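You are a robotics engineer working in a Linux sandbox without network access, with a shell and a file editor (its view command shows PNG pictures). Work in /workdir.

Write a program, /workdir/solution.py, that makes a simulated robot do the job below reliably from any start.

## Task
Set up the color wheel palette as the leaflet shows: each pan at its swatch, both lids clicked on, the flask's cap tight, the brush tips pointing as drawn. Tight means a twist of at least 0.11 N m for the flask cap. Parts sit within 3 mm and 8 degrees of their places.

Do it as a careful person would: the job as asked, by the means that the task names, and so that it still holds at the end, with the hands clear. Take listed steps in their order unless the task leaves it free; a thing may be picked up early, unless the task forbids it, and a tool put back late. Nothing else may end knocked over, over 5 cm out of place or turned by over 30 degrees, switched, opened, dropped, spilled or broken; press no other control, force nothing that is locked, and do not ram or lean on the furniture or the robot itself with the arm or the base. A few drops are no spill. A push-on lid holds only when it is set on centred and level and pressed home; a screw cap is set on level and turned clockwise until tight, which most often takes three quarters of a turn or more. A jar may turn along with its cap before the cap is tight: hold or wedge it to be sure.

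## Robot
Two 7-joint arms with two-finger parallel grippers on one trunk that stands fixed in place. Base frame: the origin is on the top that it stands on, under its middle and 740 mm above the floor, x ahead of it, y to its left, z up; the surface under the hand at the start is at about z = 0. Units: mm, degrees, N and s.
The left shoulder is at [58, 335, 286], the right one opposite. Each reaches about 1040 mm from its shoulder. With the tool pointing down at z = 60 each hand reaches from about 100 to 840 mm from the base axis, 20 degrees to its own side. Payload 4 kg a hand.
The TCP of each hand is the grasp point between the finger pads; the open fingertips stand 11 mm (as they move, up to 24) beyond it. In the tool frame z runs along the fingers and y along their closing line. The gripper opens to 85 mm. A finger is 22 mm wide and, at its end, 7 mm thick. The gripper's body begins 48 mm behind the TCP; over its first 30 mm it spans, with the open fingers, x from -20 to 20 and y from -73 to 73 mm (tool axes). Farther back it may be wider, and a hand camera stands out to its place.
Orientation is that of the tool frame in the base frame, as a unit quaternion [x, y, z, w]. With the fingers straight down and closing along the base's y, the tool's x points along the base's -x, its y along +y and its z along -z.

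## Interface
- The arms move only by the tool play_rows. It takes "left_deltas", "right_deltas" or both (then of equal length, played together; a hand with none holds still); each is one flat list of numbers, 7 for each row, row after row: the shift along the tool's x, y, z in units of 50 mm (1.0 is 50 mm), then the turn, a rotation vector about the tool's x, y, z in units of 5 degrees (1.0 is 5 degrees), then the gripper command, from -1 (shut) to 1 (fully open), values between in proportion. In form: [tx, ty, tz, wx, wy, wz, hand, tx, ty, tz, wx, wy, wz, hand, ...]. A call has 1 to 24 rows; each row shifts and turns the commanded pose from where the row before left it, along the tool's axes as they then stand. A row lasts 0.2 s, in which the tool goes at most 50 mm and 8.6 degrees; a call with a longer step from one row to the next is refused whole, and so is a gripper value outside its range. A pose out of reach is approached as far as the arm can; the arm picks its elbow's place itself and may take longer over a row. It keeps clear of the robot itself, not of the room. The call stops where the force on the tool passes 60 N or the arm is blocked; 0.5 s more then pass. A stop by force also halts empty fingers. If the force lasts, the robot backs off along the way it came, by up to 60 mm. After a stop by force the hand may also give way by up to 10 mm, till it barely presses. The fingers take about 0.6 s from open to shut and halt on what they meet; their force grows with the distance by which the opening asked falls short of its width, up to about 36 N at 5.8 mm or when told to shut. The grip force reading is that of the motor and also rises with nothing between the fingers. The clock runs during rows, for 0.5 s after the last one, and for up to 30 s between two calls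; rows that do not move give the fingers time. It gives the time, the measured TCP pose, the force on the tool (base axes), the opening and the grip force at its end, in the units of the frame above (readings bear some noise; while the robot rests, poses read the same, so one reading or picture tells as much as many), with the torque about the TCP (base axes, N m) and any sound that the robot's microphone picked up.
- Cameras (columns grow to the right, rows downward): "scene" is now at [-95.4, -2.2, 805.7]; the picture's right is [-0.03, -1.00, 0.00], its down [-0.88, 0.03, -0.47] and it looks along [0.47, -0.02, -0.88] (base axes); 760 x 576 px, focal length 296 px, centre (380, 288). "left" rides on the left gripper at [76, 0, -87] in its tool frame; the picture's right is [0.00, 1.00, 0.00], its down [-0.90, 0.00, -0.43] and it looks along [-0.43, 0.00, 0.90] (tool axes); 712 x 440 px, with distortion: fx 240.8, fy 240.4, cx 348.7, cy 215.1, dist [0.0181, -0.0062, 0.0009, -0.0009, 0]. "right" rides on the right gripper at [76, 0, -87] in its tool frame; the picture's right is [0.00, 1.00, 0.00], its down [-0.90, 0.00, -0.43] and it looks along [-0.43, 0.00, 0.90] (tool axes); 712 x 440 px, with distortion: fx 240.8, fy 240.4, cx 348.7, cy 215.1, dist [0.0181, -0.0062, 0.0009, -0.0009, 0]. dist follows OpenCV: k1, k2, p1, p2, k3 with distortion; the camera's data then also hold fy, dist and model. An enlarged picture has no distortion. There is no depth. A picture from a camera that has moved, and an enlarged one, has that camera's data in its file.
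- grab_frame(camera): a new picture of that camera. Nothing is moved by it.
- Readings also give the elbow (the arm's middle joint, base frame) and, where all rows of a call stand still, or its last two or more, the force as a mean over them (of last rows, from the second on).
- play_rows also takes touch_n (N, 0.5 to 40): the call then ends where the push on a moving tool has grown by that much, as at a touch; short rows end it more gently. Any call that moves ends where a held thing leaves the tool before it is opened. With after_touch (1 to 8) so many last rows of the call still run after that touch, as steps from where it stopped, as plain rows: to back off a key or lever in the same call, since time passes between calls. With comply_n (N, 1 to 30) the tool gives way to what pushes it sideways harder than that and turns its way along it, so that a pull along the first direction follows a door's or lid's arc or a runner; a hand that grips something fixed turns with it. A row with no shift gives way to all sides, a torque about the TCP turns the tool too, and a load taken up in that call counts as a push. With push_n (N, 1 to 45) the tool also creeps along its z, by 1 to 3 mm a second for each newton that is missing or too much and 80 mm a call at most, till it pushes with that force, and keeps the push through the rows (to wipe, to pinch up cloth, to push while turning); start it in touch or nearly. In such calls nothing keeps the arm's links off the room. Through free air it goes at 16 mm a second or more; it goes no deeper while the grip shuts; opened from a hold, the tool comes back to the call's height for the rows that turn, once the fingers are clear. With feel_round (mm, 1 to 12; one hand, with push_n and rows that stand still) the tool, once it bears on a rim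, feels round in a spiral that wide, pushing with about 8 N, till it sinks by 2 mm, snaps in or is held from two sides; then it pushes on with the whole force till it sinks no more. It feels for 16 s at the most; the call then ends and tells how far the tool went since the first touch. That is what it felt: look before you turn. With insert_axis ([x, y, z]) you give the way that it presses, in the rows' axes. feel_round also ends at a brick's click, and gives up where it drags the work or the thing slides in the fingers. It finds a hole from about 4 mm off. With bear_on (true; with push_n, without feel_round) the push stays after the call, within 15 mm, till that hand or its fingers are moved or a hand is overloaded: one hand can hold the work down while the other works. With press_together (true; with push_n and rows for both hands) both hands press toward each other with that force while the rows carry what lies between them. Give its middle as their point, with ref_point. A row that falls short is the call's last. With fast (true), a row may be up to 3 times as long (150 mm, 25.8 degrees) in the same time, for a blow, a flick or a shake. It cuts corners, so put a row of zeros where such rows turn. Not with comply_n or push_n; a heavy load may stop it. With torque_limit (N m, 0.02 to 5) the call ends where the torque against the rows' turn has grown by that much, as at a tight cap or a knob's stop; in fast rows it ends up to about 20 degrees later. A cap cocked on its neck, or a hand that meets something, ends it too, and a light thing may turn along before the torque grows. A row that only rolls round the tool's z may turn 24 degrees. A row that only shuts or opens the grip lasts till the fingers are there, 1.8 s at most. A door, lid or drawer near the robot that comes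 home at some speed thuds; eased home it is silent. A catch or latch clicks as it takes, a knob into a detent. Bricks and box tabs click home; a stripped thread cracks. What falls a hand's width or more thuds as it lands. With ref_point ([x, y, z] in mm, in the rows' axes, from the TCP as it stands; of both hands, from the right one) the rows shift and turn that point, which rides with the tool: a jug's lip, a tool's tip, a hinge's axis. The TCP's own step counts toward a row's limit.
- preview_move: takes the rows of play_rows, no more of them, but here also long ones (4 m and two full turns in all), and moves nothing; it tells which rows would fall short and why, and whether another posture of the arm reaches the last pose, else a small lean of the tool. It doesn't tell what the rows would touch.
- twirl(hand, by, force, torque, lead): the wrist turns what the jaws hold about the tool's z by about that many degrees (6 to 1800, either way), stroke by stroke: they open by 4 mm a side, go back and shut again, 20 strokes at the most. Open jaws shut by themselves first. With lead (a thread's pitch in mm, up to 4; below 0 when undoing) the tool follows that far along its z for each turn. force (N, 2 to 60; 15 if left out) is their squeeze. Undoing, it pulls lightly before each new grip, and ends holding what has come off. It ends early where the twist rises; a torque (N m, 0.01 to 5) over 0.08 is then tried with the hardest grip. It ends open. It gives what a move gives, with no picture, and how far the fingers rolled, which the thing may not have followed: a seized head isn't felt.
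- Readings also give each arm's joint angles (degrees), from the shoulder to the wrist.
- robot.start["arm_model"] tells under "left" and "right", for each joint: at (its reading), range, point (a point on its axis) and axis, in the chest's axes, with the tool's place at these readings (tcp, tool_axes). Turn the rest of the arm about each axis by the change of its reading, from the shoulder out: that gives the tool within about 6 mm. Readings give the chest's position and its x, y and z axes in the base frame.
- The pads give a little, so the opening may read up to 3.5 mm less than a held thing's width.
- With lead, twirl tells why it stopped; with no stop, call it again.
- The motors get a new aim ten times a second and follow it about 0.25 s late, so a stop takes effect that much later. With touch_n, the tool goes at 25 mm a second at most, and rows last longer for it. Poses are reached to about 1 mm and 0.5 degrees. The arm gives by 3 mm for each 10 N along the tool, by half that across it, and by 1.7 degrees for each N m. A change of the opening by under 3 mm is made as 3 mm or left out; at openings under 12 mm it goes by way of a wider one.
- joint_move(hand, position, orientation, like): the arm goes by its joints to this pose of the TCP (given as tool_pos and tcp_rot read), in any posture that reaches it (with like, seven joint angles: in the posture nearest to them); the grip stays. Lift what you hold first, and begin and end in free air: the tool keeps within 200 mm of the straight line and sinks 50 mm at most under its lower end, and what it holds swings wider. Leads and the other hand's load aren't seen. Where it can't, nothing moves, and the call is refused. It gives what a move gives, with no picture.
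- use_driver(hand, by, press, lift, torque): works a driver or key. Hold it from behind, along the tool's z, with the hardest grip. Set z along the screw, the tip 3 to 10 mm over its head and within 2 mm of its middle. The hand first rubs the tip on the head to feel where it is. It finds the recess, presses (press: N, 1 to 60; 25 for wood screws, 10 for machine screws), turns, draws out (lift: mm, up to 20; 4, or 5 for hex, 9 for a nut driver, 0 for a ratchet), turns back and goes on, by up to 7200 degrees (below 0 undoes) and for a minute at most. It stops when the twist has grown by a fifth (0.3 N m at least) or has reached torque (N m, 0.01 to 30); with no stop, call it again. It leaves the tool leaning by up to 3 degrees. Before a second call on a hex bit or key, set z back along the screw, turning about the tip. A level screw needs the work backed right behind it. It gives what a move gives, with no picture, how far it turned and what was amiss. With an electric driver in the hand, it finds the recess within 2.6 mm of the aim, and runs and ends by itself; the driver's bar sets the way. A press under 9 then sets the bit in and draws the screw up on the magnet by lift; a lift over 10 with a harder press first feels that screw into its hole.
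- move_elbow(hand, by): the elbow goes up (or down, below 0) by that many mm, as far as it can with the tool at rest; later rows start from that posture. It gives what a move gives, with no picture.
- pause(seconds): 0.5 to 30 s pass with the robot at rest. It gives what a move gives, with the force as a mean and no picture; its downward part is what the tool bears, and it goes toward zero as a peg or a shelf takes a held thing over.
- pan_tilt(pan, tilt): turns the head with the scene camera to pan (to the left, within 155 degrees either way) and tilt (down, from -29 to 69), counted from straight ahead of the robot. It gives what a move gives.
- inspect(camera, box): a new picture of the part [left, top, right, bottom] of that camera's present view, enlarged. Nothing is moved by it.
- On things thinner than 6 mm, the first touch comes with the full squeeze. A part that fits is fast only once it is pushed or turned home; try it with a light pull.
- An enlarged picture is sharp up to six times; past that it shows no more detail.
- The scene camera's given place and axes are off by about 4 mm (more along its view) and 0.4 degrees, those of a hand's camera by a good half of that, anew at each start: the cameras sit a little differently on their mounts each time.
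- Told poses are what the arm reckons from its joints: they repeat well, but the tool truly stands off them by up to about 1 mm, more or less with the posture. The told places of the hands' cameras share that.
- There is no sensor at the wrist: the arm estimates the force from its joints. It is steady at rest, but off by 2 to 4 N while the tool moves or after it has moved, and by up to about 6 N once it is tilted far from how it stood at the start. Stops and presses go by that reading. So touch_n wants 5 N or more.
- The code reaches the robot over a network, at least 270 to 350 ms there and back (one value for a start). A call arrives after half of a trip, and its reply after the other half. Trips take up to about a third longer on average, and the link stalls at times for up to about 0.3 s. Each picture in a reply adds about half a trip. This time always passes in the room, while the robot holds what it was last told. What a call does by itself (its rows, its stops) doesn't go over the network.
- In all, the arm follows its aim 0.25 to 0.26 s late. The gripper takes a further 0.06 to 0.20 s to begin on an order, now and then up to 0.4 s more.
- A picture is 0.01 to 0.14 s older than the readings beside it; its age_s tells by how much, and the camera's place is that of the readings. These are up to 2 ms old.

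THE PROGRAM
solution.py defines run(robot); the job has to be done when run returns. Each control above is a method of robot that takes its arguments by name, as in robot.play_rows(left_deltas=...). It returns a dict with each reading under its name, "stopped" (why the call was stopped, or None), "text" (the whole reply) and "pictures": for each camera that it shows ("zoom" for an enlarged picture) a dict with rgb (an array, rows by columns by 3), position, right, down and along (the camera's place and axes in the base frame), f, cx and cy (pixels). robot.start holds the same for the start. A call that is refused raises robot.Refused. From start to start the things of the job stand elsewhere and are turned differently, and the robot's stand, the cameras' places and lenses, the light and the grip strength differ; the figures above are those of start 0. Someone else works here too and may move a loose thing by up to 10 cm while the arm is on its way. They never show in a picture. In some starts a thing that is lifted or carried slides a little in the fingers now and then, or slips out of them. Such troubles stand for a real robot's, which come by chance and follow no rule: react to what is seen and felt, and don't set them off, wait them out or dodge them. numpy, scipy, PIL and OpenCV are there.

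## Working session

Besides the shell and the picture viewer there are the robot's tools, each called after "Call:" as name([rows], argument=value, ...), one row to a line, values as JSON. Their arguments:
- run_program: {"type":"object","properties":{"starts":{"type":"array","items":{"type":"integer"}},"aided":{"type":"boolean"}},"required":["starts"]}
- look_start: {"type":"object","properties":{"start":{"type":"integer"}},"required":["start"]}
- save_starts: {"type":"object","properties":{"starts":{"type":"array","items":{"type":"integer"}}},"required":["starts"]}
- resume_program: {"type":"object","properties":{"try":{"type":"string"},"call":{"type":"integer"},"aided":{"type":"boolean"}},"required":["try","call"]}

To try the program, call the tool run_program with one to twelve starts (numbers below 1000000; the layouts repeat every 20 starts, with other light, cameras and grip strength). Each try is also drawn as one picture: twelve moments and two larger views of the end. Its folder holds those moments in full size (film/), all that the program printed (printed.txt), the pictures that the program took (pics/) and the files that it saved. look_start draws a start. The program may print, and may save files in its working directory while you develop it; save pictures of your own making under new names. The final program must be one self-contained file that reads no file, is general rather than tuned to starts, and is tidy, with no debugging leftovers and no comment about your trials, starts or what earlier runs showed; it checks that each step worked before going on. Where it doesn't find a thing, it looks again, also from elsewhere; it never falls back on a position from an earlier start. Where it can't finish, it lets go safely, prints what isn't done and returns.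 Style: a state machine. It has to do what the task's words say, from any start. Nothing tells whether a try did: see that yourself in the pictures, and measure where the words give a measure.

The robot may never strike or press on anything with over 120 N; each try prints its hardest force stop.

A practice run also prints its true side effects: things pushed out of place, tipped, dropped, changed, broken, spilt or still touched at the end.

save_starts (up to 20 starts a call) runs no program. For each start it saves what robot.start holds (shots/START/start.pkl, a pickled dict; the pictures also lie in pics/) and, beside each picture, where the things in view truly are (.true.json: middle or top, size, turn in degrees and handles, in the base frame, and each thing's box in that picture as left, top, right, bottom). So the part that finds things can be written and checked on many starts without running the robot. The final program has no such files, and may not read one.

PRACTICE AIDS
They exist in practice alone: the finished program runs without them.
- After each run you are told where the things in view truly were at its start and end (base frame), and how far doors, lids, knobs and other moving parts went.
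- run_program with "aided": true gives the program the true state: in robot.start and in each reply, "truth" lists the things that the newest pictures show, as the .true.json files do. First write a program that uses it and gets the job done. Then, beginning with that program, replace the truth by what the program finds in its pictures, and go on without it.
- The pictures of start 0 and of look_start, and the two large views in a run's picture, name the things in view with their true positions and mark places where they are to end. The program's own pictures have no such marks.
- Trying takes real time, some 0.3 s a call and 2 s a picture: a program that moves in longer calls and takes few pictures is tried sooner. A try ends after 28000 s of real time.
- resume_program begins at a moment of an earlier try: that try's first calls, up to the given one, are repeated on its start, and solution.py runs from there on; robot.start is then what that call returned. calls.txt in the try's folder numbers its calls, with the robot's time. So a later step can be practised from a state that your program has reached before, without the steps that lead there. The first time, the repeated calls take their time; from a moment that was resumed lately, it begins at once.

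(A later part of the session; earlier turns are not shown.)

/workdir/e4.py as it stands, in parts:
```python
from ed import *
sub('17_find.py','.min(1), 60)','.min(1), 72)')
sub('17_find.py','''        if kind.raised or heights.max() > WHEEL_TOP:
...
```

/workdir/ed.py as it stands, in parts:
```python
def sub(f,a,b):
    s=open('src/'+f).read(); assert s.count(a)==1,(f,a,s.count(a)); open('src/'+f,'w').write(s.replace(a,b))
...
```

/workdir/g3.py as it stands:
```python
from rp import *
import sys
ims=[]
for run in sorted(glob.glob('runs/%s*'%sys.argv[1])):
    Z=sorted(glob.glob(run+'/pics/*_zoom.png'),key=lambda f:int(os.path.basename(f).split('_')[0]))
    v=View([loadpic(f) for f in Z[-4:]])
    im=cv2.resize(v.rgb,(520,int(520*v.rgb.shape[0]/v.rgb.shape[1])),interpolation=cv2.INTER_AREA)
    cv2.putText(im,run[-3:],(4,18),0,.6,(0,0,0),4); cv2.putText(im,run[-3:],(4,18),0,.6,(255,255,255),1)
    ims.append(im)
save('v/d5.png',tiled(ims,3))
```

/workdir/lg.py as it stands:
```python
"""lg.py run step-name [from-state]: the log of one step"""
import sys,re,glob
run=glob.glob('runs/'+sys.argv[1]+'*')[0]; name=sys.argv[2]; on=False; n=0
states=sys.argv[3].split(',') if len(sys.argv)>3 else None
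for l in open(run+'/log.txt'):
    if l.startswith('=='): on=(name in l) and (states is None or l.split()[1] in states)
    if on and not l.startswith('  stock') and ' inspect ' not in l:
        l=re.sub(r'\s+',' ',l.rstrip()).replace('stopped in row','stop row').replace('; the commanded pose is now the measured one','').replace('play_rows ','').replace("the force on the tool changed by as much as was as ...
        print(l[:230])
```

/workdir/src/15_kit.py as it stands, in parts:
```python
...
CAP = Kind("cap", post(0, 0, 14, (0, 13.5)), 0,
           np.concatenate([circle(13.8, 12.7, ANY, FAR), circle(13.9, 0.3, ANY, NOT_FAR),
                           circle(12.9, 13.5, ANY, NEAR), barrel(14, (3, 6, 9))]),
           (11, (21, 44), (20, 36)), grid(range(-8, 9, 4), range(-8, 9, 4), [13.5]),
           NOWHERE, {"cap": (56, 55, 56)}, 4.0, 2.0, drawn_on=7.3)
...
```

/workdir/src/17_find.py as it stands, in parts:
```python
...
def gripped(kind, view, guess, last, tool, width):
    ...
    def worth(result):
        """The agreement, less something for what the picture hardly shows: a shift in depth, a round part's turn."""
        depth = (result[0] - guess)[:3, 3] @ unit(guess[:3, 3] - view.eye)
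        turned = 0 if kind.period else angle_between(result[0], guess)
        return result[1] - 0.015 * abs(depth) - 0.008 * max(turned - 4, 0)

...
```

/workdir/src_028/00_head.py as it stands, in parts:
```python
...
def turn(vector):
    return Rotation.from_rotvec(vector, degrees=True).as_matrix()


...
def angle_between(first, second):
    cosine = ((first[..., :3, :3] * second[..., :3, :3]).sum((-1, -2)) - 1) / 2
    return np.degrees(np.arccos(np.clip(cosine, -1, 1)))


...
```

```bash
cd /workdir && python g3.py 028_ && cat dev.py | head -80
```

```text
# ================= dev hooks (never part of the final file)
import time as _time, pickle as _pickle, os as _os
np.set_printoptions(precision=2, suppress=True, linewidth=200)
_LOG = None; _T0 = _time.time(); _N = [0]; _JOB = [None]; _TRUTH = {}
def L(*a):
    global _LOG
    if _LOG is None: _LOG = open('log.txt', 'w')
    print(*a, file=_LOG, flush=True)
def P(f): return '%s r%s' % (f[:3, 3].round(2), turn_of(f[:3, :3]).round(1))
def PY(f): return '%s yaw %.1f tilt %.1f' % (f[:3, 3].round(2), yaw_of(f), tilt_of(f))
class _R:
    def __init__(s, r): s.r = r; s.start = r.start; s.Refused = r.Refused
    def __getattr__(s, name):
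        def call(**k):
            _N[0] += 1
            try: o = getattr(s.r, name)(**k)
            except s.r.Refused as e:
                L('   #%d %s REFUSED %s' % (_N[0], name, e)); raise
            if name in ('inspect', 'grab_frame'):
                _TRUTH['now'] = o.get('truth') or []
                L('   #%d %s %s %s' % (_N[0], name, k.get('camera'), k.get('box'))); return o
            h = k.get('hand') or ('left' if 'left_deltas' in k else 'right')
            if name == 'twirl': L('   keys', [k for k in o if not k.startswith(('left', 'right'))], repr(o.get('fingers rolled')))
            extra = [l for l in o['text'].split('\n') if not l.startswith(('left_', 'right_', 'chest', 'head', 'clock')) and 'joints allow' not in l]
            L('   #%d %s %s n%d %s p%s F%s w%.1f t%.0f %s' % (_N[0], name, h[0], len(k.get(h + '_deltas', [])) // 7, {a: b for a, b in k.items() if a in ('touch_n', 'push_n')} or '',
              o[h + '_tool_pos'], o[h + '_contact_force'], o[h + '_width'], o['clock'], ' | '.join(extra)[:400]))
            return o
        return call
def _truth(thing):
    best = None
    for t in _TRUTH.get('now', []):
        d = thing.middle - t['centre']
        if norm(d) < 25 and (best is None or norm(d) < norm(best[1])): best = (t['name'], d)
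    return 'vs %s %s' % (best[0][:10], best[1].round(1)) if best else ''
def _wrap(owner, name, after=None, before=None):
    f = getattr(owner, name) if owner else globals()[name]
    def g(*a, **k):
        if before: before(*a, **k)
        o = f(*a, **k)
        if after: after(o, *a, **k)
        return o
    if owner: setattr(owner, name, g)
    else: globals()[name] = g
for _s in State:
    if hasattr(Job, _s.name.lower()):
        _wrap(Job, _s.name.lower(), before=lambda job, _s=_s: L('== %s %s (real %.0f cpu %.0f)' % (_s.name, job.step.name if job.step else '', _time.time() - _T0, _time.process_time())))
_wrap(Job, 'count', before=lambda job, st, tr: L('!! SETBACK', st.name, tr))
_wrap(None, 'lens_mount', lambda o, *a: L('  mount', P(o[0]), 'wheel', PY(o[1]), 'miss %.2f' % o[2]))
_wrap(None, 'find_wheel', lambda o, *a: L('  find_wheel', None if o is None else PY(o)))
def _planned(_, job):
    o, th = job.plan, job.thing
    L('  plan', job.errand.name, o.arm.side, th.kind.name, PY(th.frame), 'agr %.2f odd %.2f' % (th.agreement, th.oddness), _truth(th), 'lean %.0f w %.0f/%.0f spin %.0f h %.0f' % (np.degrees(np.arcsin(o.grasp[2, 0])), o.width, o.opening, o.spin, o.height), 'q', o.posture.round(), '' if job.errand is State.SEAT else 'to %s face %s' % (PY(o.seat @ o.twist), job.face.round(1)))
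_wrap(Job, 'head_for_part', _planned)
_wrap(None, 'aligned', lambda o, th, fr: L('  near', PY(th.frame), 'agr %.2f odd %.2f' % (th.agreement, th.oddness), 'moved', (o - fr)[:3, 3].round(1), '%.1f' % angle_between(o, fr), _truth(th)))
_wrap(None, 'gripped', lambda o, kind, view, guess, last, tool, width: L('  held', (inv(tool) @ o[0])[:3, 3].round(2), 'dr', turn_of((inv(tool) @ o[0] @ inv(guess) @ tool)[:3, :3]).round(1), 'd', (inv(tool) @ o[0] - inv(tool) @ guess)[:3, 3].round(2), 'agr %.2f' % o[1]))
_fit = fit
def fit(model, views, guess, spread, *a, **k):
    o = _fit(model, views, guess, spread, *a, **k)
    if model is WHEEL: L('  wheel', PY(o[0]), 'agr %.2f' % o[1])
    return o
_wrap(Job, 'sight_held', lambda o, job: L('  off seat', P(inv(job.seat_of(job.step) @ job.plan.twist) @ job.arm.tool @ job.held)))
_wrap(Job, 'height_of_held', lambda o, job: L('  down', P(inv(job.seat_of(job.step) @ job.plan.twist) @ job.arm.tool @ job.held)))
_wrap(Job, 'sits', lambda o, job, step, view, *a: L('  sits', step.name, o[1], PY(inv(job.seat_of(step)) @ o[0].frame), 'agr %.2f unlike %.2f' % (o[0].agreement, o[0].unlike[step.tint])))
_wrap(Job, 'take_stock', lambda o, job, view: L('  stock', len(job.things), ' '.join('%s%s%.1f' % ((t.tint[:4] if t.kind in KINDS else t.tint[-4:].upper()), t.middle.round().astype(int), t.merit) for t in job.things if view.sees(t.middle[None])[0]).replace('  ', ' ')))
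_REC = []; _ZOOMS = [0]
def _looked(view, cam, frame, points, tiles=(1, 1)):
    n = tiles[0] * tiles[1]
    view.rec = dict(zooms=list(range(_ZOOMS[0], _ZOOMS[0] + n)), mount=cam.mount, blinds=[], truth=_TRUTH.get('now'), call=_N[0])
    _ZOOMS[0] += n
_wrap(Camera, 'look', _looked)
_wrap(Arm, 'look', lambda view, *a: view.rec.update(blinds=[(b.frame, b.size, b.corner) for b in view.blinds]))
_wrap(None, 'gripped', lambda o, kind, view, guess, last, tool, width: _REC.append(dict(what='held', kind=kind.name, view=view.rec, guess=guess, last=last, width=width, tool=tool, out=o, step=_JOB[0].step.name)))
_wrap(Job, 'run', before=lambda job: _JOB.__setitem__(0, job))
_wrap(Job, 'sits', lambda o, job, step, view, *a: _REC.append(dict(what='sits', kind=step.kind.name, view=view.rec, seat=job.seat_of(step), out=(o[0].frame, o[0].agreement), step=step.name, wheel=job.wheel, placed=[(b.frame, b.size, b.corner) for b in job.placed(step, step.under)])))
_wrap(Job, 'take_stock', lambda o, job, view: _REC.append(dict(what='stock', view=view.rec, wheel=job.wheel, things=[(t.kind.name, t.frame) for t in job.things])))
_settle = settle
def settle(kind, view, near, scope=1, *a, **k):
    o = _settle(kind, view, near, scope, *a, **k)
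```

View /workdir/v/d5.png

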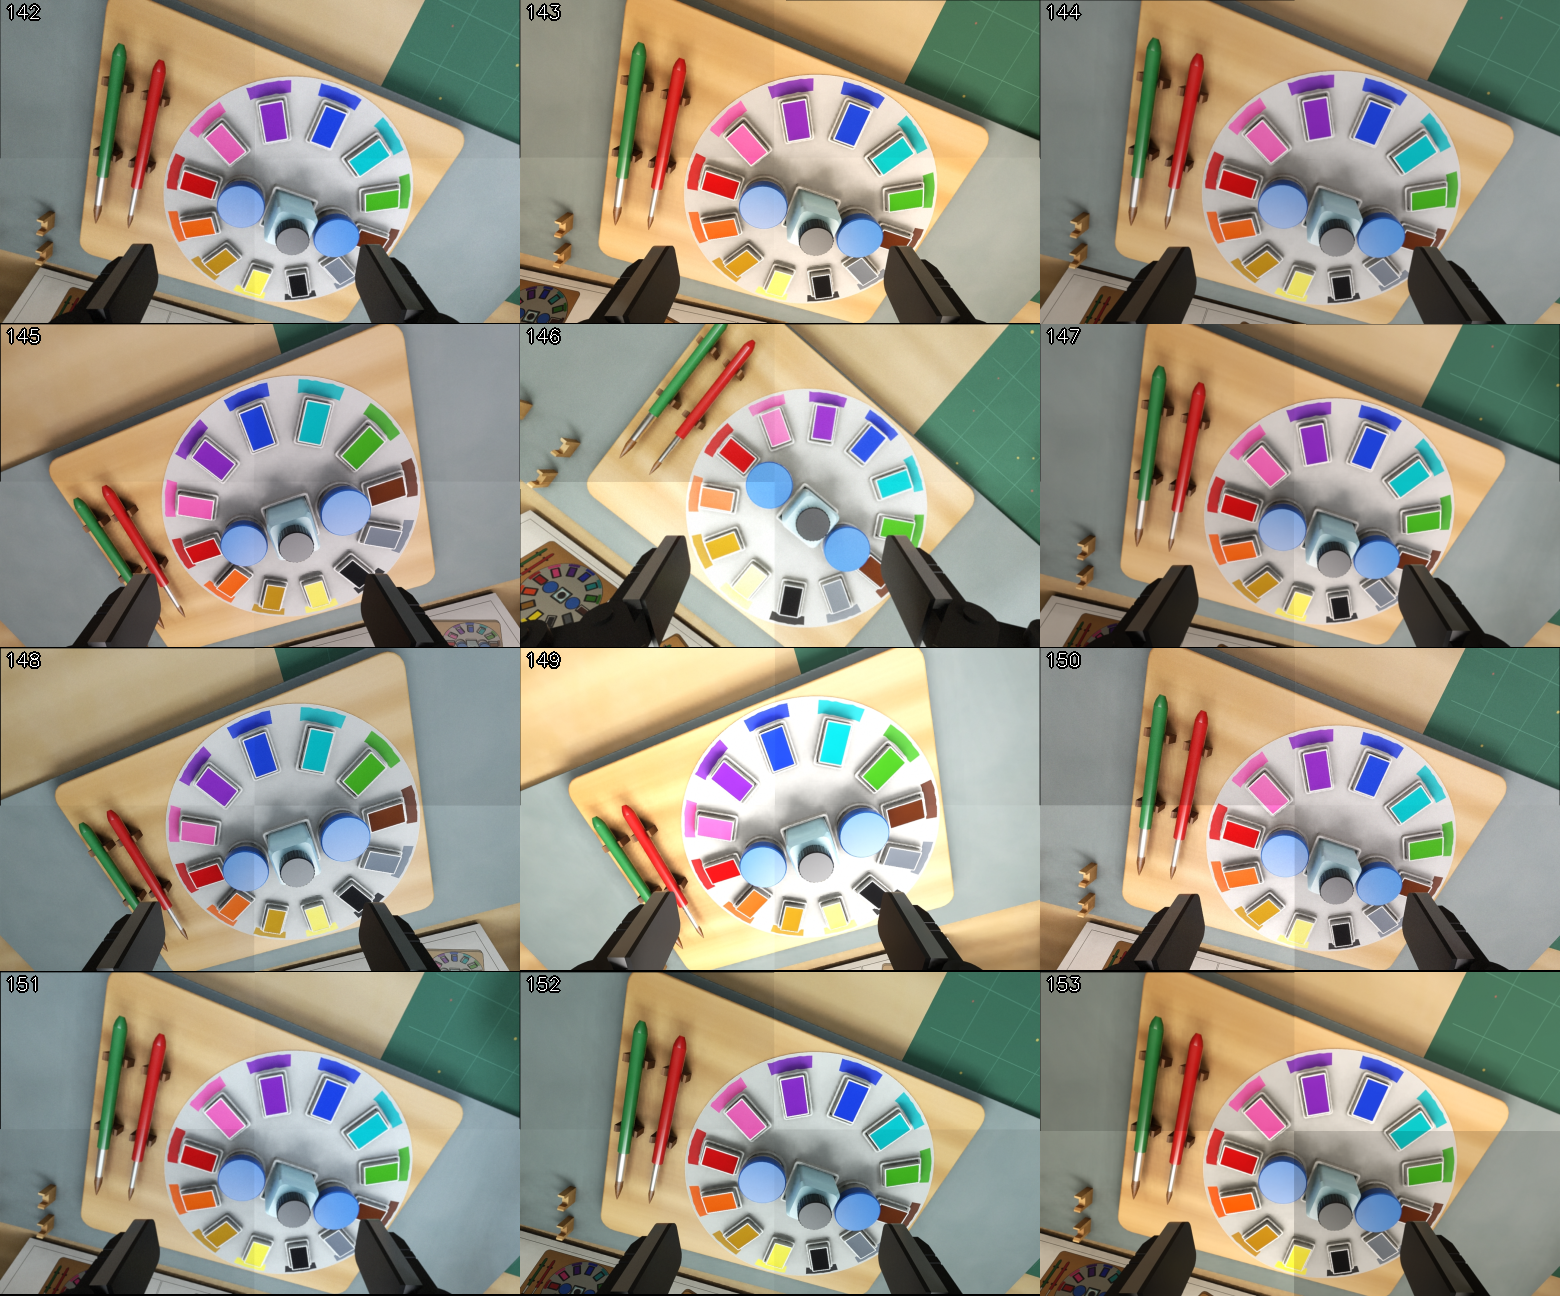

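```bash
cd /workdir && python lg.py 028_start144 "right cup" | cut -c1-200 | head -50
```

```text
== APPROACH right cup (real 417 cpu 51)
 #292 r n3 p[340.8, 72.8, 161.7] F[1.0, -0.6, 0.6] w42.9 t499
 #293 r n1 p[340.8, 72.8, 161.2] F[1.0, -0.6, 0.5] w84.6 t500
 #294 joint_move r n0 p[248.0, -263.9, 164.0] F[1.9, 0.5, 0.5] w84.6 t504
 plan SEAT right cup [ 198.72 -277.98 5.92] yaw 115.5 tilt 0.0 agr 0.80 odd 0.14 lean 20 w 36/50 spin 4 h 50 q [-34. 34. -73. 124. 25. 68. 140.]
 #296 joint_move r n0 p[243.1, -227.4, 164.3] F[0.5, 0.2, 0.7] w84.6 t508
 plan SEAT right cup [ 204.92 -278.21 5.29] yaw 130.7 tilt 18.1 agr 0.81 odd 0.13 lean 40 w 36/50 spin -11 h 50 q [-10. 37. -68. 119. 29. 76. 131.]
== GRASP right cup (real 424 cpu 53)
 #297 r n5 p[212.5, -262.6, 68.4] F[0.2, -0.8, 1.1] w49.9 t509
 near [ 204.59 -277.74 5.2 ] yaw 127.6 tilt 17.7 agr 1.00 odd 0.14 moved [-0.3 0.5 -0.1] 0.5
 #299 r n1 p[209.0, -266.2, 58.8] F[1.0, -0.2, 0.6] w49.9 t511
 #300 r n6 {'touch_n': 7.0} p[204.4, -272.6, 39.4] F[0.0, -1.3, 0.4] w49.9 t513
 #301 r n1 p[205.2, -270.3, 44.7] F[1.3, -1.2, 0.4] w49.9 t514
 #302 r n1 p[205.2, -270.5, 44.6] F[0.2, -0.7, 0.8] w35.1 t516
== CARRY right cup (real 429 cpu 53)
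 #303 r n4 p[204.9, -270.7, 89.0] F[0.5, -0.8, 0.7] w35.1 t517
 #304 r n13 p[355.3, -18.0, 87.3] F[1.1, -1.2, -0.8] w35.1 t521
== SEAT right cup (real 432 cpu 53)
 held [-15.36 0.16 35.85] dr [ 0.2 -10.1 0.2] d [-2.77 0.16 -2.71] agr 0.81
 wheel [340.29 23.95 22.96] yaw -0.1 tilt 0.1 agr 0.89
 off seat [-1.76 -4.51 26.36] r[-10. 2.2 -0.3]
 #306 r n2 p[356.3, -16.4, 70.6] F[0.7, 0.8, 0.3] w35.1 t523
 #307 r n3 p[356.5, -17.2, 66.4] F[0.9, -0.4, -0.7] w35.1 t524
 held [-14.71 0.34 36.16] dr [ 0. -8.5 0. ] d [-2.12 0.34 -2.4 ] agr 0.81
 wheel [340.68 24.09 23.58] yaw -0.2 tilt 0.0 agr 0.92
 off seat [-0.16 0.81 7.8 ] r[ 1.2 -0.2 -0.1]
 #309 r n10 {'touch_n': 7.0} p[357.2, -17.0, 60.4] F[2.5, -0.2, 1.8] w35.1 t527 stop row 8 (right hand): TOUCH
 down [-0.53 -0.9 1.31] r[-0.4 0.1 -0.1]
 down [-0.53 -0.9 1.31] r[-0.4 0.1 -0.1]
== RELEASE right cup (real 438 cpu 53)
 #310 r n1 p[357.2, -17.0, 60.3] F[2.6, -0.2, 1.3] w43.3 t529
== VERIFY right cup (real 438 cpu 53)
 #311 r n1 p[356.8, -17.1, 77.0] F[2.5, 0.5, 0.1] w43.3 t530
 wheel [340.68 23.99 23.11] yaw -0.2 tilt 0.1 agr 0.99
 sits right cup True [ 0.05 0.66 -0.58] yaw -2.4 tilt 0.1 agr 0.99 unlike 0.13
== CHOOSE right cup (real 440 cpu 53)
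== APPROACH right cup's lid (real 472 cpu 56)
 #339 r n3 p[339.2, 69.4, 159.2] F[0.8, -0.5, -0.3] w56.2 t576
 #340 r n1 p[339.2, 69.5, 158.8] F[0.7, -0.4, -0.3] w85.0 t578
 #341 joint_move r n0 p[324.7, -396.7, 164.1] F[1.8, -0.8, -0.4] w85.0 t583
 plan SEAT right lid [ 296.83 -394.16 0.03] yaw 35.6 tilt 0.0 agr 0.90 odd 0.04 lean 10 w 42/56 spin -6 h 71 q [-64. 35. -75. 119. 35. 66. 146.]
 plan SEAT right lid [ 297.07 -389.11 -0.07] yaw 131.6 tilt 0.0 agr 0.95 odd 0.02 lean 10 w 42/56 spin -12 h 71 q [-64. 35. -75. 119. 34. 66. 143.]
== GRASP right cup's lid (real 478 cpu 57)
 #343 r n5 p[305.2, -389.1, 46.8] F[1.6, 0.2, 0.1] w56.6 t586
 near [ 297. -388.84 0.01] yaw 132.4 tilt 0.0 agr 0.85 odd 0.02 moved [-0.1 0.3 0.1] 0.0
 #345 r n1 p[302.8, -390.4, 37.0] F[2.0, -0.2, 2.1] w56.6 t587
 #346 r n5 {'touch_n': 7.0} p[300.4, -390.1, 21.5] F[1.9, -0.2, 2.7] w56.6 t589 stop row 5 (right hand): TOUCH
 #347 r n1 p[300.9, -389.2, 25.2] F[1.6, -0.6, 0.6] w56.6 t590
 #348 r n1 p[300.8, -389.1, 24.9] F[1.8, -0.2, 0.4] w42.1 t592
== CARRY right cup's lid (real 483 cpu 57)
```

```bash
cd /workdir && cat > e_.py <<'EOF'
from ed import *
sub('17_find.py',"a shift in depth, a round part's turn.","a shift in depth, the dark cap's turn.")
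sub('17_find.py',"turned = 0 if kind.period else angle_between(result[0], guess)","turned = angle_between(result[0], guess) if kind is CAP else 0")
EOF
python e_.py && awk 'length>120' src/*.py; ./mk.sh dev.py
```

```text
(no output)
```

Call:
run_program(starts=[154,155,156,157,158,159,166,169,186,189,206,209])

```text
start 154: the program ran to its end; ended at 915 s after 463 calls; force stops 0; side effects: none; picture: runs/029_start154/film.png
truly, at the start (base frame, mm): lemon whole pan middle [302.0, 347.0, 12.0], turned 4.0 degrees; ochre whole pan middle [240.0, 347.0, 12.0], turned 3.0 degrees; orange whole pan middle [451.0, 344.0, 12.0], turned 113.0 degrees; scarlet whole pan middle [426.0, 295.0, 12.0], turned -6.0 degrees; rose whole pan middle [364.0, 295.0, 12.0], turned 0.0 degrees; violet whole pan middle [286.0, 439.0, 10.0], turned -117.0 degrees; ultramarine whole pan middle [364.0, 347.0, 12.0], turned 0.0 degrees; turquoise whole pan middle [240.0, 295.0, 12.0], turned 5.0 degrees; sap green whole pan middle [314.0, 299.0, 12.0], turned -148.0 degrees; umber whole pan middle [220.0, 390.0, 12.0], turned 16.0 degrees; gray whole pan middle [458.0, 405.0, 12.0], turned 96.0 degrees; black whole pan middle [364.0, 399.0, 12.0], turned 2.0 degrees; dipper cup middle [167.0, -155.0, 12.0], turned -38.0 degrees; dipper cup middle [141.0, -265.0, 12.0], turned 13.0 degrees; square water flask middle [375.0, -108.0, 33.0], turned -64.0 degrees; red travel brush middle [445.0, -153.0, 23.0], turned -161.0 degrees
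truly, at the end (base frame, mm): lemon whole pan middle [427.0, 123.0, 29.0], turned 0.0 degrees; ochre whole pan middle [415.0, 79.0, 29.0], turned -30.0 degrees; orange whole pan middle [384.0, 47.0, 29.0], turned 120.0 degrees; scarlet whole pan middle [340.0, 35.0, 29.0], turned 90.0 degrees; rose whole pan middle [297.0, 47.0, 29.0], turned 60.0 degrees; violet whole pan middle [264.0, 79.0, 29.0], turned 30.0 degrees; ultramarine whole pan middle [251.0, 123.0, 29.0], turned 0.0 degrees; turquoise whole pan middle [264.0, 167.0, 29.0], turned -30.0 degrees; sap green whole pan middle [297.0, 199.0, 29.0], turned -60.0 degrees; umber whole pan middle [341.0, 210.0, 29.0], turned 90.0 degrees; gray whole pan middle [384.0, 199.0, 29.0], turned 60.0 degrees; black whole pan middle [417.0, 168.0, 29.0], turned 30.0 degrees; dipper cup middle [340.0, 169.0, 35.0], turned -23.0 degrees; dipper cup middle [340.0, 77.0, 35.0], turned -16.0 degrees; square water flask middle [340.0, 123.0, 50.0], turned -89.0 degrees; red travel brush middle [329.0, -18.0, 35.0], turned 49.0 degrees
The palette is set up.

start 155: the program ran to its end; ended at 860 s after 451 calls; force stops 0; side effects: none; picture: runs/029_start155/film.png
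truly, at the start (base frame, mm): lemon whole pan middle [302.0, 347.0, 12.0], turned 4.0 degrees; ochre whole pan middle [240.0, 347.0, 12.0], turned 3.0 degrees; orange whole pan middle [426.0, 347.0, 12.0], turned -3.0 degrees; scarlet whole pan middle [449.0, 293.0, 12.0], turned -117.0 degrees; rose whole pan middle [364.0, 295.0, 12.0], turned 0.0 degrees; violet whole pan middle [302.0, 399.0, 12.0], turned -6.0 degrees; ultramarine whole pan middle [364.0, 347.0, 12.0], turned 0.0 degrees; turquoise whole pan middle [235.0, 306.0, 12.0], turned 35.0 degrees; sap green whole pan middle [302.0, 295.0, 12.0], turned 0.0 degrees; umber whole pan middle [240.0, 399.0, 12.0], turned 4.0 degrees; gray whole pan middle [426.0, 399.0, 12.0], turned 1.0 degrees; black whole pan middle [364.0, 399.0, 12.0], turned 2.0 degrees; dipper cup middle [278.0, -292.0, 12.0], turned 63.0 degrees; dipper cup middle [108.0, -200.0, 12.0], turned 87.0 degrees; square water flask middle [397.0, -117.0, 33.0], turned -22.0 degrees; red travel brush middle [445.0, -153.0, 23.0], turned -163.0 degrees
truly, at the end (base frame, mm): lemon whole pan middle [428.0, 123.0, 29.0], turned 1.0 degrees; ochre whole pan middle [416.0, 79.0, 29.0], turned -30.0 degrees; orange whole pan middle [384.0, 47.0, 29.0], turned -60.0 degrees; scarlet whole pan middle [341.0, 35.0, 29.0], turned -90.0 degrees; rose whole pan middle [296.0, 47.0, 29.0], turned 60.0 degrees; violet whole pan middle [263.0, 79.0, 29.0], turned 30.0 degrees; ultramarine whole pan middle [252.0, 123.0, 29.0], turned 0.0 degrees; turquoise whole pan middle [264.0, 167.0, 29.0], turned -29.0 degrees; sap green whole pan middle [295.0, 199.0, 29.0], turned -60.0 degrees; umber whole pan middle [340.0, 211.0, 29.0], turned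 90.0 degrees; gray whole pan middle [385.0, 200.0, 29.0], turned 60.0 degrees; black whole pan middle [417.0, 167.0, 29.0], turned 30.0 degrees; dipper cup middle [340.0, 77.0, 35.0], turned 83.0 degrees; dipper cup middle [340.0, 170.0, 35.0], turned 87.0 degrees; square water flask middle [340.0, 123.0, 50.0], turned 1.0 degrees; red travel brush middle [329.0, -18.0, 35.0], turned 75.0 degrees
The palette is set up.

start 156: the program ran to its end; ended at 882 s after 458 calls; force stops 0; side effects: none; picture: runs/029_start156/film.png
truly, at the start (base frame, mm): lemon whole pan middle [302.0, 247.0, 12.0], turned 4.0 degrees; ochre whole pan middle [240.0, 247.0, 12.0], turned 3.0 degrees; orange whole pan middle [426.0, 247.0, 12.0], turned -3.0 degrees; scarlet whole pan middle [426.0, 195.0, 12.0], turned -6.0 degrees; rose whole pan middle [364.0, 195.0, 12.0], turned 0.0 degrees; violet whole pan middle [302.0, 299.0, 12.0], turned -6.0 degrees; ultramarine whole pan middle [364.0, 247.0, 12.0], turned 0.0 degrees; turquoise whole pan middle [230.0, 195.0, 12.0], turned 94.0 degrees; sap green whole pan middle [302.0, 195.0, 12.0], turned 0.0 degrees; umber whole pan middle [211.0, 306.0, 12.0], turned 26.0 degrees; gray whole pan middle [426.0, 299.0, 12.0], turned 1.0 degrees; black whole pan middle [364.0, 299.0, 12.0], turned 2.0 degrees; dipper cup middle [167.0, -255.0, 12.0], turned -108.0 degrees; dipper cup middle [225.0, -333.0, 18.0], turned 9.0 degrees; square water flask middle [383.0, -220.0, 33.0], turned -87.0 degrees; red travel brush middle [445.0, -253.0, 23.0], turned -163.0 degrees
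truly, at the end (base frame, mm): lemon whole pan middle [428.0, 23.0, 29.0], turned 0.0 degrees; ochre whole pan middle [417.0, -22.0, 29.0], turned -30.0 degrees; orange whole pan middle [384.0, -54.0, 29.0], turned -60.0 degrees; scarlet whole pan middle [341.0, -66.0, 29.0], turned 90.0 degrees; rose whole pan middle [296.0, -53.0, 29.0], turned 60.0 degrees; violet whole pan middle [264.0, -21.0, 29.0], turned 30.0 degrees; ultramarine whole pan middle [252.0, 23.0, 29.0], turned 0.0 degrees; turquoise whole pan middle [264.0, 66.0, 29.0], turned 150.0 degrees; sap green whole pan middle [296.0, 98.0, 29.0], turned -60.0 degrees; umber whole pan middle [340.0, 111.0, 29.0], turned 90.0 degrees; gray whole pan middle [384.0, 100.0, 29.0], turned 60.0 degrees; black whole pan middle [417.0, 67.0, 29.0], turned 30.0 degrees; dipper cup middle [340.0, 70.0, 35.0], turned -120.0 degrees; dipper cup middle [340.0, -24.0, 35.0], turned 12.0 degrees; square water flask middle [340.0, 23.0, 50.0], turned -89.0 degrees; red travel brush middle [328.0, -118.0, 35.0], turned -71.0 degrees
The palette is set up.

start 157: the program ran to its end; ended at 885 s after 454 calls; force stops 0; side effects: none; picture: runs/029_start157/film.png
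truly, at the start (base frame, mm): lemon whole pan middle [302.0, 247.0, 12.0], turned 4.0 degrees; ochre whole pan middle [240.0, 247.0, 12.0], turned 3.0 degrees; orange whole pan middle [426.0, 247.0, 12.0], turned -3.0 degrees; scarlet whole pan middle [426.0, 195.0, 12.0], turned -6.0 degrees; rose whole pan middle [364.0, 195.0, 12.0], turned 0.0 degrees; violet whole pan middle [296.0, 337.0, 10.0], turned 142.0 degrees; ultramarine whole pan middle [364.0, 247.0, 12.0], turned 0.0 degrees; turquoise whole pan middle [240.0, 195.0, 12.0], turned 5.0 degrees; sap green whole pan middle [302.0, 195.0, 12.0], turned 0.0 degrees; umber whole pan middle [125.0, 241.0, 6.0], turned -85.0 degrees; gray whole pan middle [451.0, 290.0, 12.0], turned -80.0 degrees; black whole pan middle [364.0, 299.0, 12.0], turned 2.0 degrees; dipper cup middle [212.0, -222.0, 18.0], turned -179.0 degrees; dipper cup middle [236.0, -322.0, 18.0], turned -87.0 degrees; square water flask middle [383.0, -220.0, 33.0], turned -87.0 degrees; red travel brush middle [445.0, -253.0, 23.0], turned -157.0 degrees
truly, at the end (base frame, mm): lemon whole pan middle [428.0, 24.0, 29.0], turned 0.0 degrees; ochre whole pan middle [416.0, -21.0, 29.0], turned -30.0 degrees; orange whole pan middle [384.0, -54.0, 29.0], turned -59.0 degrees; scarlet whole pan middle [341.0, -65.0, 29.0], turned 90.0 degrees; rose whole pan middle [296.0, -53.0, 29.0], turned 61.0 degrees; violet whole pan middle [264.0, -21.0, 29.0], turned 31.0 degrees; ultramarine whole pan middle [252.0, 23.0, 29.0], turned 0.0 degrees; turquoise whole pan middle [264.0, 67.0, 29.0], turned -30.0 degrees; sap green whole pan middle [296.0, 99.0, 29.0], turned -60.0 degrees; umber whole pan middle [341.0, 111.0, 29.0], turned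 -90.0 degrees; gray whole pan middle [385.0, 100.0, 29.0], turned -120.0 degrees; black whole pan middle [416.0, 67.0, 29.0], turned 30.0 degrees; dipper cup middle [340.0, 70.0, 35.0], turned 173.0 degrees; dipper cup middle [339.0, -23.0, 35.0], turned -92.0 degrees; square water flask middle [340.0, 23.0, 50.0], turned -90.0 degrees; red travel brush middle [329.0, -118.0, 35.0], turned 51.0 degrees
The palette is set up.

start 158: the program ran to its end; ended at 915 s after 460 calls; force stops 0; side effects: none; picture: runs/029_start158/film.png
truly, at the start (base frame, mm): lemon whole pan middle [282.0, 372.0, 12.0], turned -100.0 degrees; ochre whole pan middle [216.0, 337.0, 12.0], turned 13.0 degrees; orange whole pan middle [426.0, 347.0, 12.0], turned -3.0 degrees; scarlet whole pan middle [451.0, 297.0, 12.0], turned 126.0 degrees; rose whole pan middle [364.0, 295.0, 12.0], turned 0.0 degrees; violet whole pan middle [316.0, 525.0, 6.0], turned 135.0 degrees; ultramarine whole pan middle [364.0, 347.0, 12.0], turned 0.0 degrees; turquoise whole pan middle [240.0, 295.0, 12.0], turned 5.0 degrees; sap green whole pan middle [302.0, 295.0, 12.0], turned 0.0 degrees; umber whole pan middle [227.0, 389.0, 12.0], turned -32.0 degrees; gray whole pan middle [426.0, 399.0, 12.0], turned 1.0 degrees; black whole pan middle [364.0, 399.0, 12.0], turned 2.0 degrees; dipper cup middle [240.0, -120.0, 18.0], turned -90.0 degrees; dipper cup middle [157.0, -182.0, 12.0], turned 179.0 degrees; square water flask middle [383.0, -120.0, 33.0], turned -87.0 degrees; red travel brush middle [445.0, -153.0, 23.0], turned -160.0 degrees
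truly, at the end (base frame, mm): lemon whole pan middle [427.0, 123.0, 29.0], turned -180.0 degrees; ochre whole pan middle [416.0, 78.0, 29.0], turned -30.0 degrees; orange whole pan middle [385.0, 47.0, 29.0], turned -60.0 degrees; scarlet whole pan middle [340.0, 34.0, 29.0], turned 91.0 degrees; rose whole pan middle [296.0, 46.0, 29.0], turned 60.0 degrees; violet whole pan middle [264.0, 79.0, 29.0], turned -151.0 degrees; ultramarine whole pan middle [252.0, 123.0, 29.0], turned -1.0 degrees; turquoise whole pan middle [265.0, 167.0, 29.0], turned -30.0 degrees; sap green whole pan middle [296.0, 200.0, 29.0], turned -60.0 degrees; umber whole pan middle [340.0, 211.0, 29.0], turned 90.0 degrees; gray whole pan middle [385.0, 199.0, 29.0], turned 60.0 degrees; black whole pan middle [417.0, 168.0, 29.0], turned 30.0 degrees; dipper cup middle [340.0, 169.0, 35.0], turned -80.0 degrees; dipper cup middle [339.0, 77.0, 35.0], turned 173.0 degrees; square water flask middle [340.0, 123.0, 50.0], turned -90.0 degrees; red travel brush middle [328.0, -18.0, 35.0], turned 55.0 degrees
The palette is set up.

start 159: the program ran to its end; ended at 893 s after 457 calls; force stops 0; side effects: none; picture: runs/029_start159/film.png
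truly, at the start (base frame, mm): lemon whole pan middle [302.0, 347.0, 12.0], turned 4.0 degrees; ochre whole pan middle [254.0, 338.0, 12.0], turned 95.0 degrees; orange whole pan middle [426.0, 358.0, 12.0], turned -149.0 degrees; scarlet whole pan middle [426.0, 295.0, 12.0], turned -6.0 degrees; rose whole pan middle [364.0, 295.0, 12.0], turned 0.0 degrees; violet whole pan middle [321.0, 415.0, 12.0], turned 87.0 degrees; ultramarine whole pan middle [364.0, 347.0, 12.0], turned 0.0 degrees; turquoise whole pan middle [218.0, 317.0, 12.0], turned -93.0 degrees; sap green whole pan middle [302.0, 295.0, 12.0], turned 0.0 degrees; umber whole pan middle [252.0, 422.0, 12.0], turned 87.0 degrees; gray whole pan middle [426.0, 399.0, 12.0], turned 1.0 degrees; black whole pan middle [364.0, 399.0, 12.0], turned 2.0 degrees; dipper cup middle [125.0, -131.0, 12.0], turned 97.0 degrees; dipper cup middle [208.0, -259.0, 16.0], turned -153.0 degrees; square water flask middle [383.0, -120.0, 33.0], turned -87.0 degrees; red travel brush middle [445.0, -153.0, 23.0], turned -163.0 degrees
truly, at the end (base frame, mm): lemon whole pan middle [428.0, 123.0, 29.0], turned 1.0 degrees; ochre whole pan middle [417.0, 79.0, 29.0], turned 150.0 degrees; orange whole pan middle [385.0, 47.0, 29.0], turned -60.0 degrees; scarlet whole pan middle [341.0, 35.0, 29.0], turned 90.0 degrees; rose whole pan middle [296.0, 46.0, 29.0], turned 60.0 degrees; violet whole pan middle [264.0, 79.0, 29.0], turned 30.0 degrees; ultramarine whole pan middle [252.0, 123.0, 29.0], turned 0.0 degrees; turquoise whole pan middle [263.0, 167.0, 29.0], turned -30.0 degrees; sap green whole pan middle [296.0, 200.0, 29.0], turned -60.0 degrees; umber whole pan middle [340.0, 211.0, 29.0], turned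 90.0 degrees; gray whole pan middle [385.0, 200.0, 29.0], turned 60.0 degrees; black whole pan middle [417.0, 167.0, 29.0], turned 30.0 degrees; dipper cup middle [340.0, 169.0, 35.0], turned 88.0 degrees; dipper cup middle [340.0, 77.0, 35.0], turned -137.0 degrees; square water flask middle [340.0, 123.0, 50.0], turned -90.0 degrees; red travel brush middle [329.0, -18.0, 35.0], turned 46.0 degrees
The palette is set up.

start 166: the program ran to its end; ended at 1070 s after 542 calls; force stops 0; side effects: none; picture: runs/029_start166/film.png
truly, at the start (base frame, mm): lemon whole pan middle [302.0, 297.0, 12.0], turned 4.0 degrees; ochre whole pan middle [205.0, 334.0, 11.0], turned 169.0 degrees; orange whole pan middle [426.0, 297.0, 12.0], turned -3.0 degrees; scarlet whole pan middle [417.0, 228.0, 12.0], turned 174.0 degrees; rose whole pan middle [364.0, 245.0, 12.0], turned 0.0 degrees; violet whole pan middle [302.0, 349.0, 12.0], turned -6.0 degrees; ultramarine whole pan middle [364.0, 297.0, 12.0], turned 0.0 degrees; turquoise whole pan middle [240.0, 245.0, 12.0], turned 5.0 degrees; sap green whole pan middle [302.0, 245.0, 12.0], turned 0.0 degrees; umber whole pan middle [228.0, 416.0, 6.0], turned 93.0 degrees; gray whole pan middle [441.0, 349.0, 12.0], turned -69.0 degrees; black whole pan middle [364.0, 349.0, 12.0], turned 2.0 degrees; dipper cup middle [290.0, -344.0, 12.0], turned -174.0 degrees; dipper cup middle [103.0, -237.0, 12.0], turned -110.0 degrees; square water flask middle [383.0, -170.0, 33.0], turned -87.0 degrees; red travel brush middle [445.0, -203.0, 23.0], turned -157.0 degrees
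truly, at the end (base frame, mm): lemon whole pan middle [428.0, 73.0, 29.0], turned 1.0 degrees; ochre whole pan middle [417.0, 28.0, 29.0], turned 150.0 degrees; orange whole pan middle [384.0, -3.0, 29.0], turned -59.0 degrees; scarlet whole pan middle [340.0, -16.0, 29.0], turned -90.0 degrees; rose whole pan middle [297.0, -3.0, 29.0], turned 60.0 degrees; violet whole pan middle [264.0, 28.0, 29.0], turned 30.0 degrees; ultramarine whole pan middle [252.0, 73.0, 29.0], turned 0.0 degrees; turquoise whole pan middle [264.0, 118.0, 29.0], turned -30.0 degrees; sap green whole pan middle [296.0, 149.0, 29.0], turned -60.0 degrees; umber whole pan middle [341.0, 162.0, 29.0], turned 90.0 degrees; gray whole pan middle [384.0, 148.0, 29.0], turned -120.0 degrees; black whole pan middle [417.0, 118.0, 29.0], turned 30.0 degrees; dipper cup middle [340.0, 27.0, 35.0], turned -148.0 degrees; dipper cup middle [341.0, 119.0, 35.0], turned 174.0 degrees; square water flask middle [340.0, 73.0, 50.0], turned -89.0 degrees; red travel brush middle [329.0, -68.0, 35.0], turned 46.0 degrees
ochre pan, seat: it has slid too far in the fingers
ochre pan, seat: it has slid too far in the fingers
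lemon pan, grasp: it is not where it was seen
green brush, approach: no hand can get at it
The palette is set up.

start 169: the program ran to its end; ended at 923 s after 465 calls; force stops 0; side effects: none; picture: runs/029_start169/film.png
truly, at the start (base frame, mm): lemon whole pan middle [302.0, 347.0, 12.0], turned 4.0 degrees; ochre whole pan middle [204.0, 346.0, 11.0], turned 57.0 degrees; orange whole pan middle [426.0, 347.0, 12.0], turned -3.0 degrees; scarlet whole pan middle [426.0, 295.0, 12.0], turned -6.0 degrees; rose whole pan middle [364.0, 295.0, 12.0], turned 0.0 degrees; violet whole pan middle [302.0, 399.0, 12.0], turned -6.0 degrees; ultramarine whole pan middle [364.0, 347.0, 12.0], turned 0.0 degrees; turquoise whole pan middle [240.0, 295.0, 12.0], turned 5.0 degrees; sap green whole pan middle [302.0, 295.0, 12.0], turned 0.0 degrees; umber whole pan middle [233.0, 422.0, 12.0], turned -5.0 degrees; gray whole pan middle [426.0, 399.0, 12.0], turned 1.0 degrees; black whole pan middle [364.0, 399.0, 12.0], turned 2.0 degrees; dipper cup middle [140.0, -131.0, 12.0], turned -153.0 degrees; dipper cup middle [117.0, -202.0, 12.0], turned -147.0 degrees; square water flask middle [383.0, -120.0, 33.0], turned -87.0 degrees; red travel brush middle [445.0, -153.0, 23.0], turned -162.0 degrees
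truly, at the end (base frame, mm): lemon whole pan middle [428.0, 123.0, 29.0], turned 0.0 degrees; ochre whole pan middle [416.0, 80.0, 29.0], turned 150.0 degrees; orange whole pan middle [385.0, 46.0, 29.0], turned -60.0 degrees; scarlet whole pan middle [341.0, 35.0, 29.0], turned 90.0 degrees; rose whole pan middle [295.0, 46.0, 29.0], turned 60.0 degrees; violet whole pan middle [263.0, 80.0, 29.0], turned 30.0 degrees; ultramarine whole pan middle [251.0, 124.0, 29.0], turned 0.0 degrees; turquoise whole pan middle [264.0, 168.0, 29.0], turned -30.0 degrees; sap green whole pan middle [296.0, 199.0, 29.0], turned -60.0 degrees; umber whole pan middle [340.0, 211.0, 29.0], turned 90.0 degrees; gray whole pan middle [385.0, 200.0, 29.0], turned 59.0 degrees; black whole pan middle [416.0, 168.0, 29.0], turned 30.0 degrees; dipper cup middle [340.0, 169.0, 35.0], turned -152.0 degrees; dipper cup middle [340.0, 77.0, 35.0], turned -145.0 degrees; square water flask middle [340.0, 123.0, 50.0], turned -88.0 degrees; red travel brush middle [329.0, -17.0, 35.0], turned -90.0 degrees
left cup, grasp: it is not where it was seen
The palette is set up.

start 186: the program ran to its end; ended at 895 s after 460 calls; force stops 0; side effects: none; picture: runs/029_start186/film.png
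truly, at the start (base frame, mm): lemon whole pan middle [302.0, 297.0, 12.0], turned 4.0 degrees; ochre whole pan middle [205.0, 334.0, 11.0], turned 169.0 degrees; orange whole pan middle [426.0, 297.0, 12.0], turned -3.0 degrees; scarlet whole pan middle [417.0, 228.0, 12.0], turned 174.0 degrees; rose whole pan middle [364.0, 245.0, 12.0], turned 0.0 degrees; violet whole pan middle [302.0, 349.0, 12.0], turned -6.0 degrees; ultramarine whole pan middle [364.0, 297.0, 12.0], turned 0.0 degrees; turquoise whole pan middle [240.0, 245.0, 12.0], turned 5.0 degrees; sap green whole pan middle [302.0, 245.0, 12.0], turned 0.0 degrees; umber whole pan middle [228.0, 416.0, 6.0], turned 93.0 degrees; gray whole pan middle [441.0, 349.0, 12.0], turned -69.0 degrees; black whole pan middle [364.0, 349.0, 12.0], turned 2.0 degrees; dipper cup middle [290.0, -344.0, 12.0], turned -174.0 degrees; dipper cup middle [103.0, -237.0, 12.0], turned -110.0 degrees; square water flask middle [383.0, -170.0, 33.0], turned -87.0 degrees; red travel brush middle [445.0, -203.0, 23.0], turned -157.0 degrees
truly, at the end (base frame, mm): lemon whole pan middle [428.0, 73.0, 29.0], turned 0.0 degrees; ochre whole pan middle [416.0, 29.0, 29.0], turned 150.0 degrees; orange whole pan middle [384.0, -3.0, 29.0], turned -60.0 degrees; scarlet whole pan middle [340.0, -15.0, 29.0], turned 90.0 degrees; rose whole pan middle [295.0, -3.0, 29.0], turned 60.0 degrees; violet whole pan middle [264.0, 28.0, 29.0], turned 30.0 degrees; ultramarine whole pan middle [252.0, 73.0, 29.0], turned 0.0 degrees; turquoise whole pan middle [264.0, 117.0, 29.0], turned -30.0 degrees; sap green whole pan middle [296.0, 149.0, 29.0], turned -60.0 degrees; umber whole pan middle [340.0, 161.0, 29.0], turned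 90.0 degrees; gray whole pan middle [384.0, 149.0, 29.0], turned -120.0 degrees; black whole pan middle [416.0, 117.0, 29.0], turned 30.0 degrees; dipper cup middle [340.0, 27.0, 35.0], turned -146.0 degrees; dipper cup middle [340.0, 119.0, 35.0], turned -178.0 degrees; square water flask middle [341.0, 73.0, 50.0], turned -90.0 degrees; red travel brush middle [328.0, -68.0, 35.0], turned 52.0 degrees
rose pan, grasp: it is not where it was seen
The palette is set up.

start 189: the program ran to its end; ended at 898 s after 460 calls; force stops 0; side effects: none; picture: runs/029_start189/film.png
truly, at the start (base frame, mm): lemon whole pan middle [302.0, 347.0, 12.0], turned 4.0 degrees; ochre whole pan middle [204.0, 346.0, 11.0], turned 57.0 degrees; orange whole pan middle [426.0, 347.0, 12.0], turned -3.0 degrees; scarlet whole pan middle [426.0, 295.0, 12.0], turned -6.0 degrees; rose whole pan middle [364.0, 295.0, 12.0], turned 0.0 degrees; violet whole pan middle [302.0, 399.0, 12.0], turned -6.0 degrees; ultramarine whole pan middle [364.0, 347.0, 12.0], turned 0.0 degrees; turquoise whole pan middle [240.0, 295.0, 12.0], turned 5.0 degrees; sap green whole pan middle [302.0, 295.0, 12.0], turned 0.0 degrees; umber whole pan middle [233.0, 422.0, 12.0], turned -5.0 degrees; gray whole pan middle [426.0, 399.0, 12.0], turned 1.0 degrees; black whole pan middle [364.0, 399.0, 12.0], turned 2.0 degrees; dipper cup middle [140.0, -131.0, 12.0], turned -153.0 degrees; dipper cup middle [117.0, -202.0, 12.0], turned -147.0 degrees; square water flask middle [383.0, -120.0, 33.0], turned -87.0 degrees; red travel brush middle [445.0, -153.0, 23.0], turned -162.0 degrees
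truly, at the end (base frame, mm): lemon whole pan middle [428.0, 123.0, 29.0], turned 0.0 degrees; ochre whole pan middle [417.0, 79.0, 29.0], turned 149.0 degrees; orange whole pan middle [385.0, 47.0, 29.0], turned -60.0 degrees; scarlet whole pan middle [340.0, 35.0, 29.0], turned 90.0 degrees; rose whole pan middle [296.0, 47.0, 29.0], turned 60.0 degrees; violet whole pan middle [264.0, 79.0, 29.0], turned 29.0 degrees; ultramarine whole pan middle [251.0, 123.0, 29.0], turned 0.0 degrees; turquoise whole pan middle [264.0, 168.0, 29.0], turned -30.0 degrees; sap green whole pan middle [297.0, 199.0, 29.0], turned -59.0 degrees; umber whole pan middle [340.0, 211.0, 29.0], turned 90.0 degrees; gray whole pan middle [384.0, 199.0, 29.0], turned 60.0 degrees; black whole pan middle [417.0, 167.0, 29.0], turned 30.0 degrees; dipper cup middle [340.0, 169.0, 35.0], turned -150.0 degrees; dipper cup middle [340.0, 77.0, 35.0], turned -146.0 degrees; square water flask middle [340.0, 123.0, 50.0], turned -89.0 degrees; red travel brush middle [328.0, -18.0, 35.0], turned 67.0 degrees
The palette is set up.

start 206: the program ran to its end; ended at 874 s after 480 calls; force stops 0; side effects: none; picture: runs/029_start206/film.png
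truly, at the start (base frame, mm): lemon whole pan middle [302.0, 297.0, 12.0], turned 4.0 degrees; ochre whole pan middle [205.0, 334.0, 11.0], turned 169.0 degrees; orange whole pan middle [426.0, 297.0, 12.0], turned -3.0 degrees; scarlet whole pan middle [417.0, 228.0, 12.0], turned 174.0 degrees; rose whole pan middle [364.0, 245.0, 12.0], turned 0.0 degrees; violet whole pan middle [302.0, 349.0, 12.0], turned -6.0 degrees; ultramarine whole pan middle [364.0, 297.0, 12.0], turned 0.0 degrees; turquoise whole pan middle [240.0, 245.0, 12.0], turned 5.0 degrees; sap green whole pan middle [302.0, 245.0, 12.0], turned 0.0 degrees; umber whole pan middle [228.0, 416.0, 6.0], turned 93.0 degrees; gray whole pan middle [441.0, 349.0, 12.0], turned -69.0 degrees; black whole pan middle [364.0, 349.0, 12.0], turned 2.0 degrees; dipper cup middle [290.0, -344.0, 12.0], turned -174.0 degrees; dipper cup middle [103.0, -237.0, 12.0], turned -110.0 degrees; square water flask middle [383.0, -170.0, 33.0], turned -87.0 degrees; red travel brush middle [445.0, -203.0, 23.0], turned -157.0 degrees
truly, at the end (base frame, mm): lemon whole pan middle [429.0, 73.0, 29.0], turned -1.0 degrees; ochre whole pan middle [417.0, 29.0, 29.0], turned 150.0 degrees; orange whole pan middle [384.0, -3.0, 29.0], turned -60.0 degrees; scarlet whole pan middle [340.0, -14.0, 29.0], turned 90.0 degrees; rose whole pan middle [296.0, -4.0, 29.0], turned 59.0 degrees; violet whole pan middle [263.0, 29.0, 29.0], turned 29.0 degrees; ultramarine whole pan middle [252.0, 73.0, 29.0], turned -1.0 degrees; turquoise whole pan middle [263.0, 117.0, 29.0], turned -31.0 degrees; sap green whole pan middle [296.0, 150.0, 29.0], turned -60.0 degrees; umber whole pan middle [339.0, 162.0, 29.0], turned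 90.0 degrees; gray whole pan middle [384.0, 150.0, 29.0], turned -120.0 degrees; black whole pan middle [417.0, 117.0, 29.0], turned 30.0 degrees; dipper cup middle [339.0, 27.0, 35.0], turned -145.0 degrees; dipper cup middle [340.0, 120.0, 35.0], turned -176.0 degrees; square water flask middle [340.0, 73.0, 50.0], turned -89.0 degrees; red travel brush middle [328.0, -68.0, 35.0], turned 52.0 degrees
The palette is set up.

start 209: the program ran to its end; ended at 888 s after 457 calls; force stops 0; side effects: none; picture: runs/029_start209/film.png
truly, at the start (base frame, mm): lemon whole pan middle [302.0, 347.0, 12.0], turned 4.0 degrees; ochre whole pan middle [204.0, 346.0, 11.0], turned 57.0 degrees; orange whole pan middle [426.0, 347.0, 12.0], turned -3.0 degrees; scarlet whole pan middle [426.0, 295.0, 12.0], turned -6.0 degrees; rose whole pan middle [364.0, 295.0, 12.0], turned 0.0 degrees; violet whole pan middle [302.0, 399.0, 12.0], turned -6.0 degrees; ultramarine whole pan middle [364.0, 347.0, 12.0], turned 0.0 degrees; turquoise whole pan middle [240.0, 295.0, 12.0], turned 5.0 degrees; sap green whole pan middle [302.0, 295.0, 12.0], turned 0.0 degrees; umber whole pan middle [233.0, 422.0, 12.0], turned -5.0 degrees; gray whole pan middle [426.0, 399.0, 12.0], turned 1.0 degrees; black whole pan middle [364.0, 399.0, 12.0], turned 2.0 degrees; dipper cup middle [140.0, -131.0, 12.0], turned -153.0 degrees; dipper cup middle [117.0, -202.0, 12.0], turned -147.0 degrees; square water flask middle [383.0, -120.0, 33.0], turned -87.0 degrees; red travel brush middle [445.0, -153.0, 23.0], turned -162.0 degrees
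truly, at the end (base frame, mm): lemon whole pan middle [429.0, 123.0, 29.0], turned 0.0 degrees; ochre whole pan middle [416.0, 78.0, 29.0], turned 150.0 degrees; orange whole pan middle [384.0, 46.0, 29.0], turned -60.0 degrees; scarlet whole pan middle [341.0, 35.0, 29.0], turned 89.0 degrees; rose whole pan middle [296.0, 46.0, 29.0], turned 60.0 degrees; violet whole pan middle [264.0, 79.0, 29.0], turned 30.0 degrees; ultramarine whole pan middle [252.0, 123.0, 29.0], turned 0.0 degrees; turquoise whole pan middle [264.0, 167.0, 29.0], turned -30.0 degrees; sap green whole pan middle [296.0, 200.0, 29.0], turned -60.0 degrees; umber whole pan middle [339.0, 211.0, 29.0], turned 90.0 degrees; gray whole pan middle [384.0, 200.0, 29.0], turned 60.0 degrees; black whole pan middle [417.0, 168.0, 29.0], turned 30.0 degrees; dipper cup middle [340.0, 170.0, 35.0], turned 179.0 degrees; dipper cup middle [340.0, 77.0, 35.0], turned -161.0 degrees; square water flask middle [340.0, 123.0, 50.0], turned -90.0 degrees; red travel brush middle [328.0, -18.0, 35.0], turned 64.0 degrees
The palette is set up.
```

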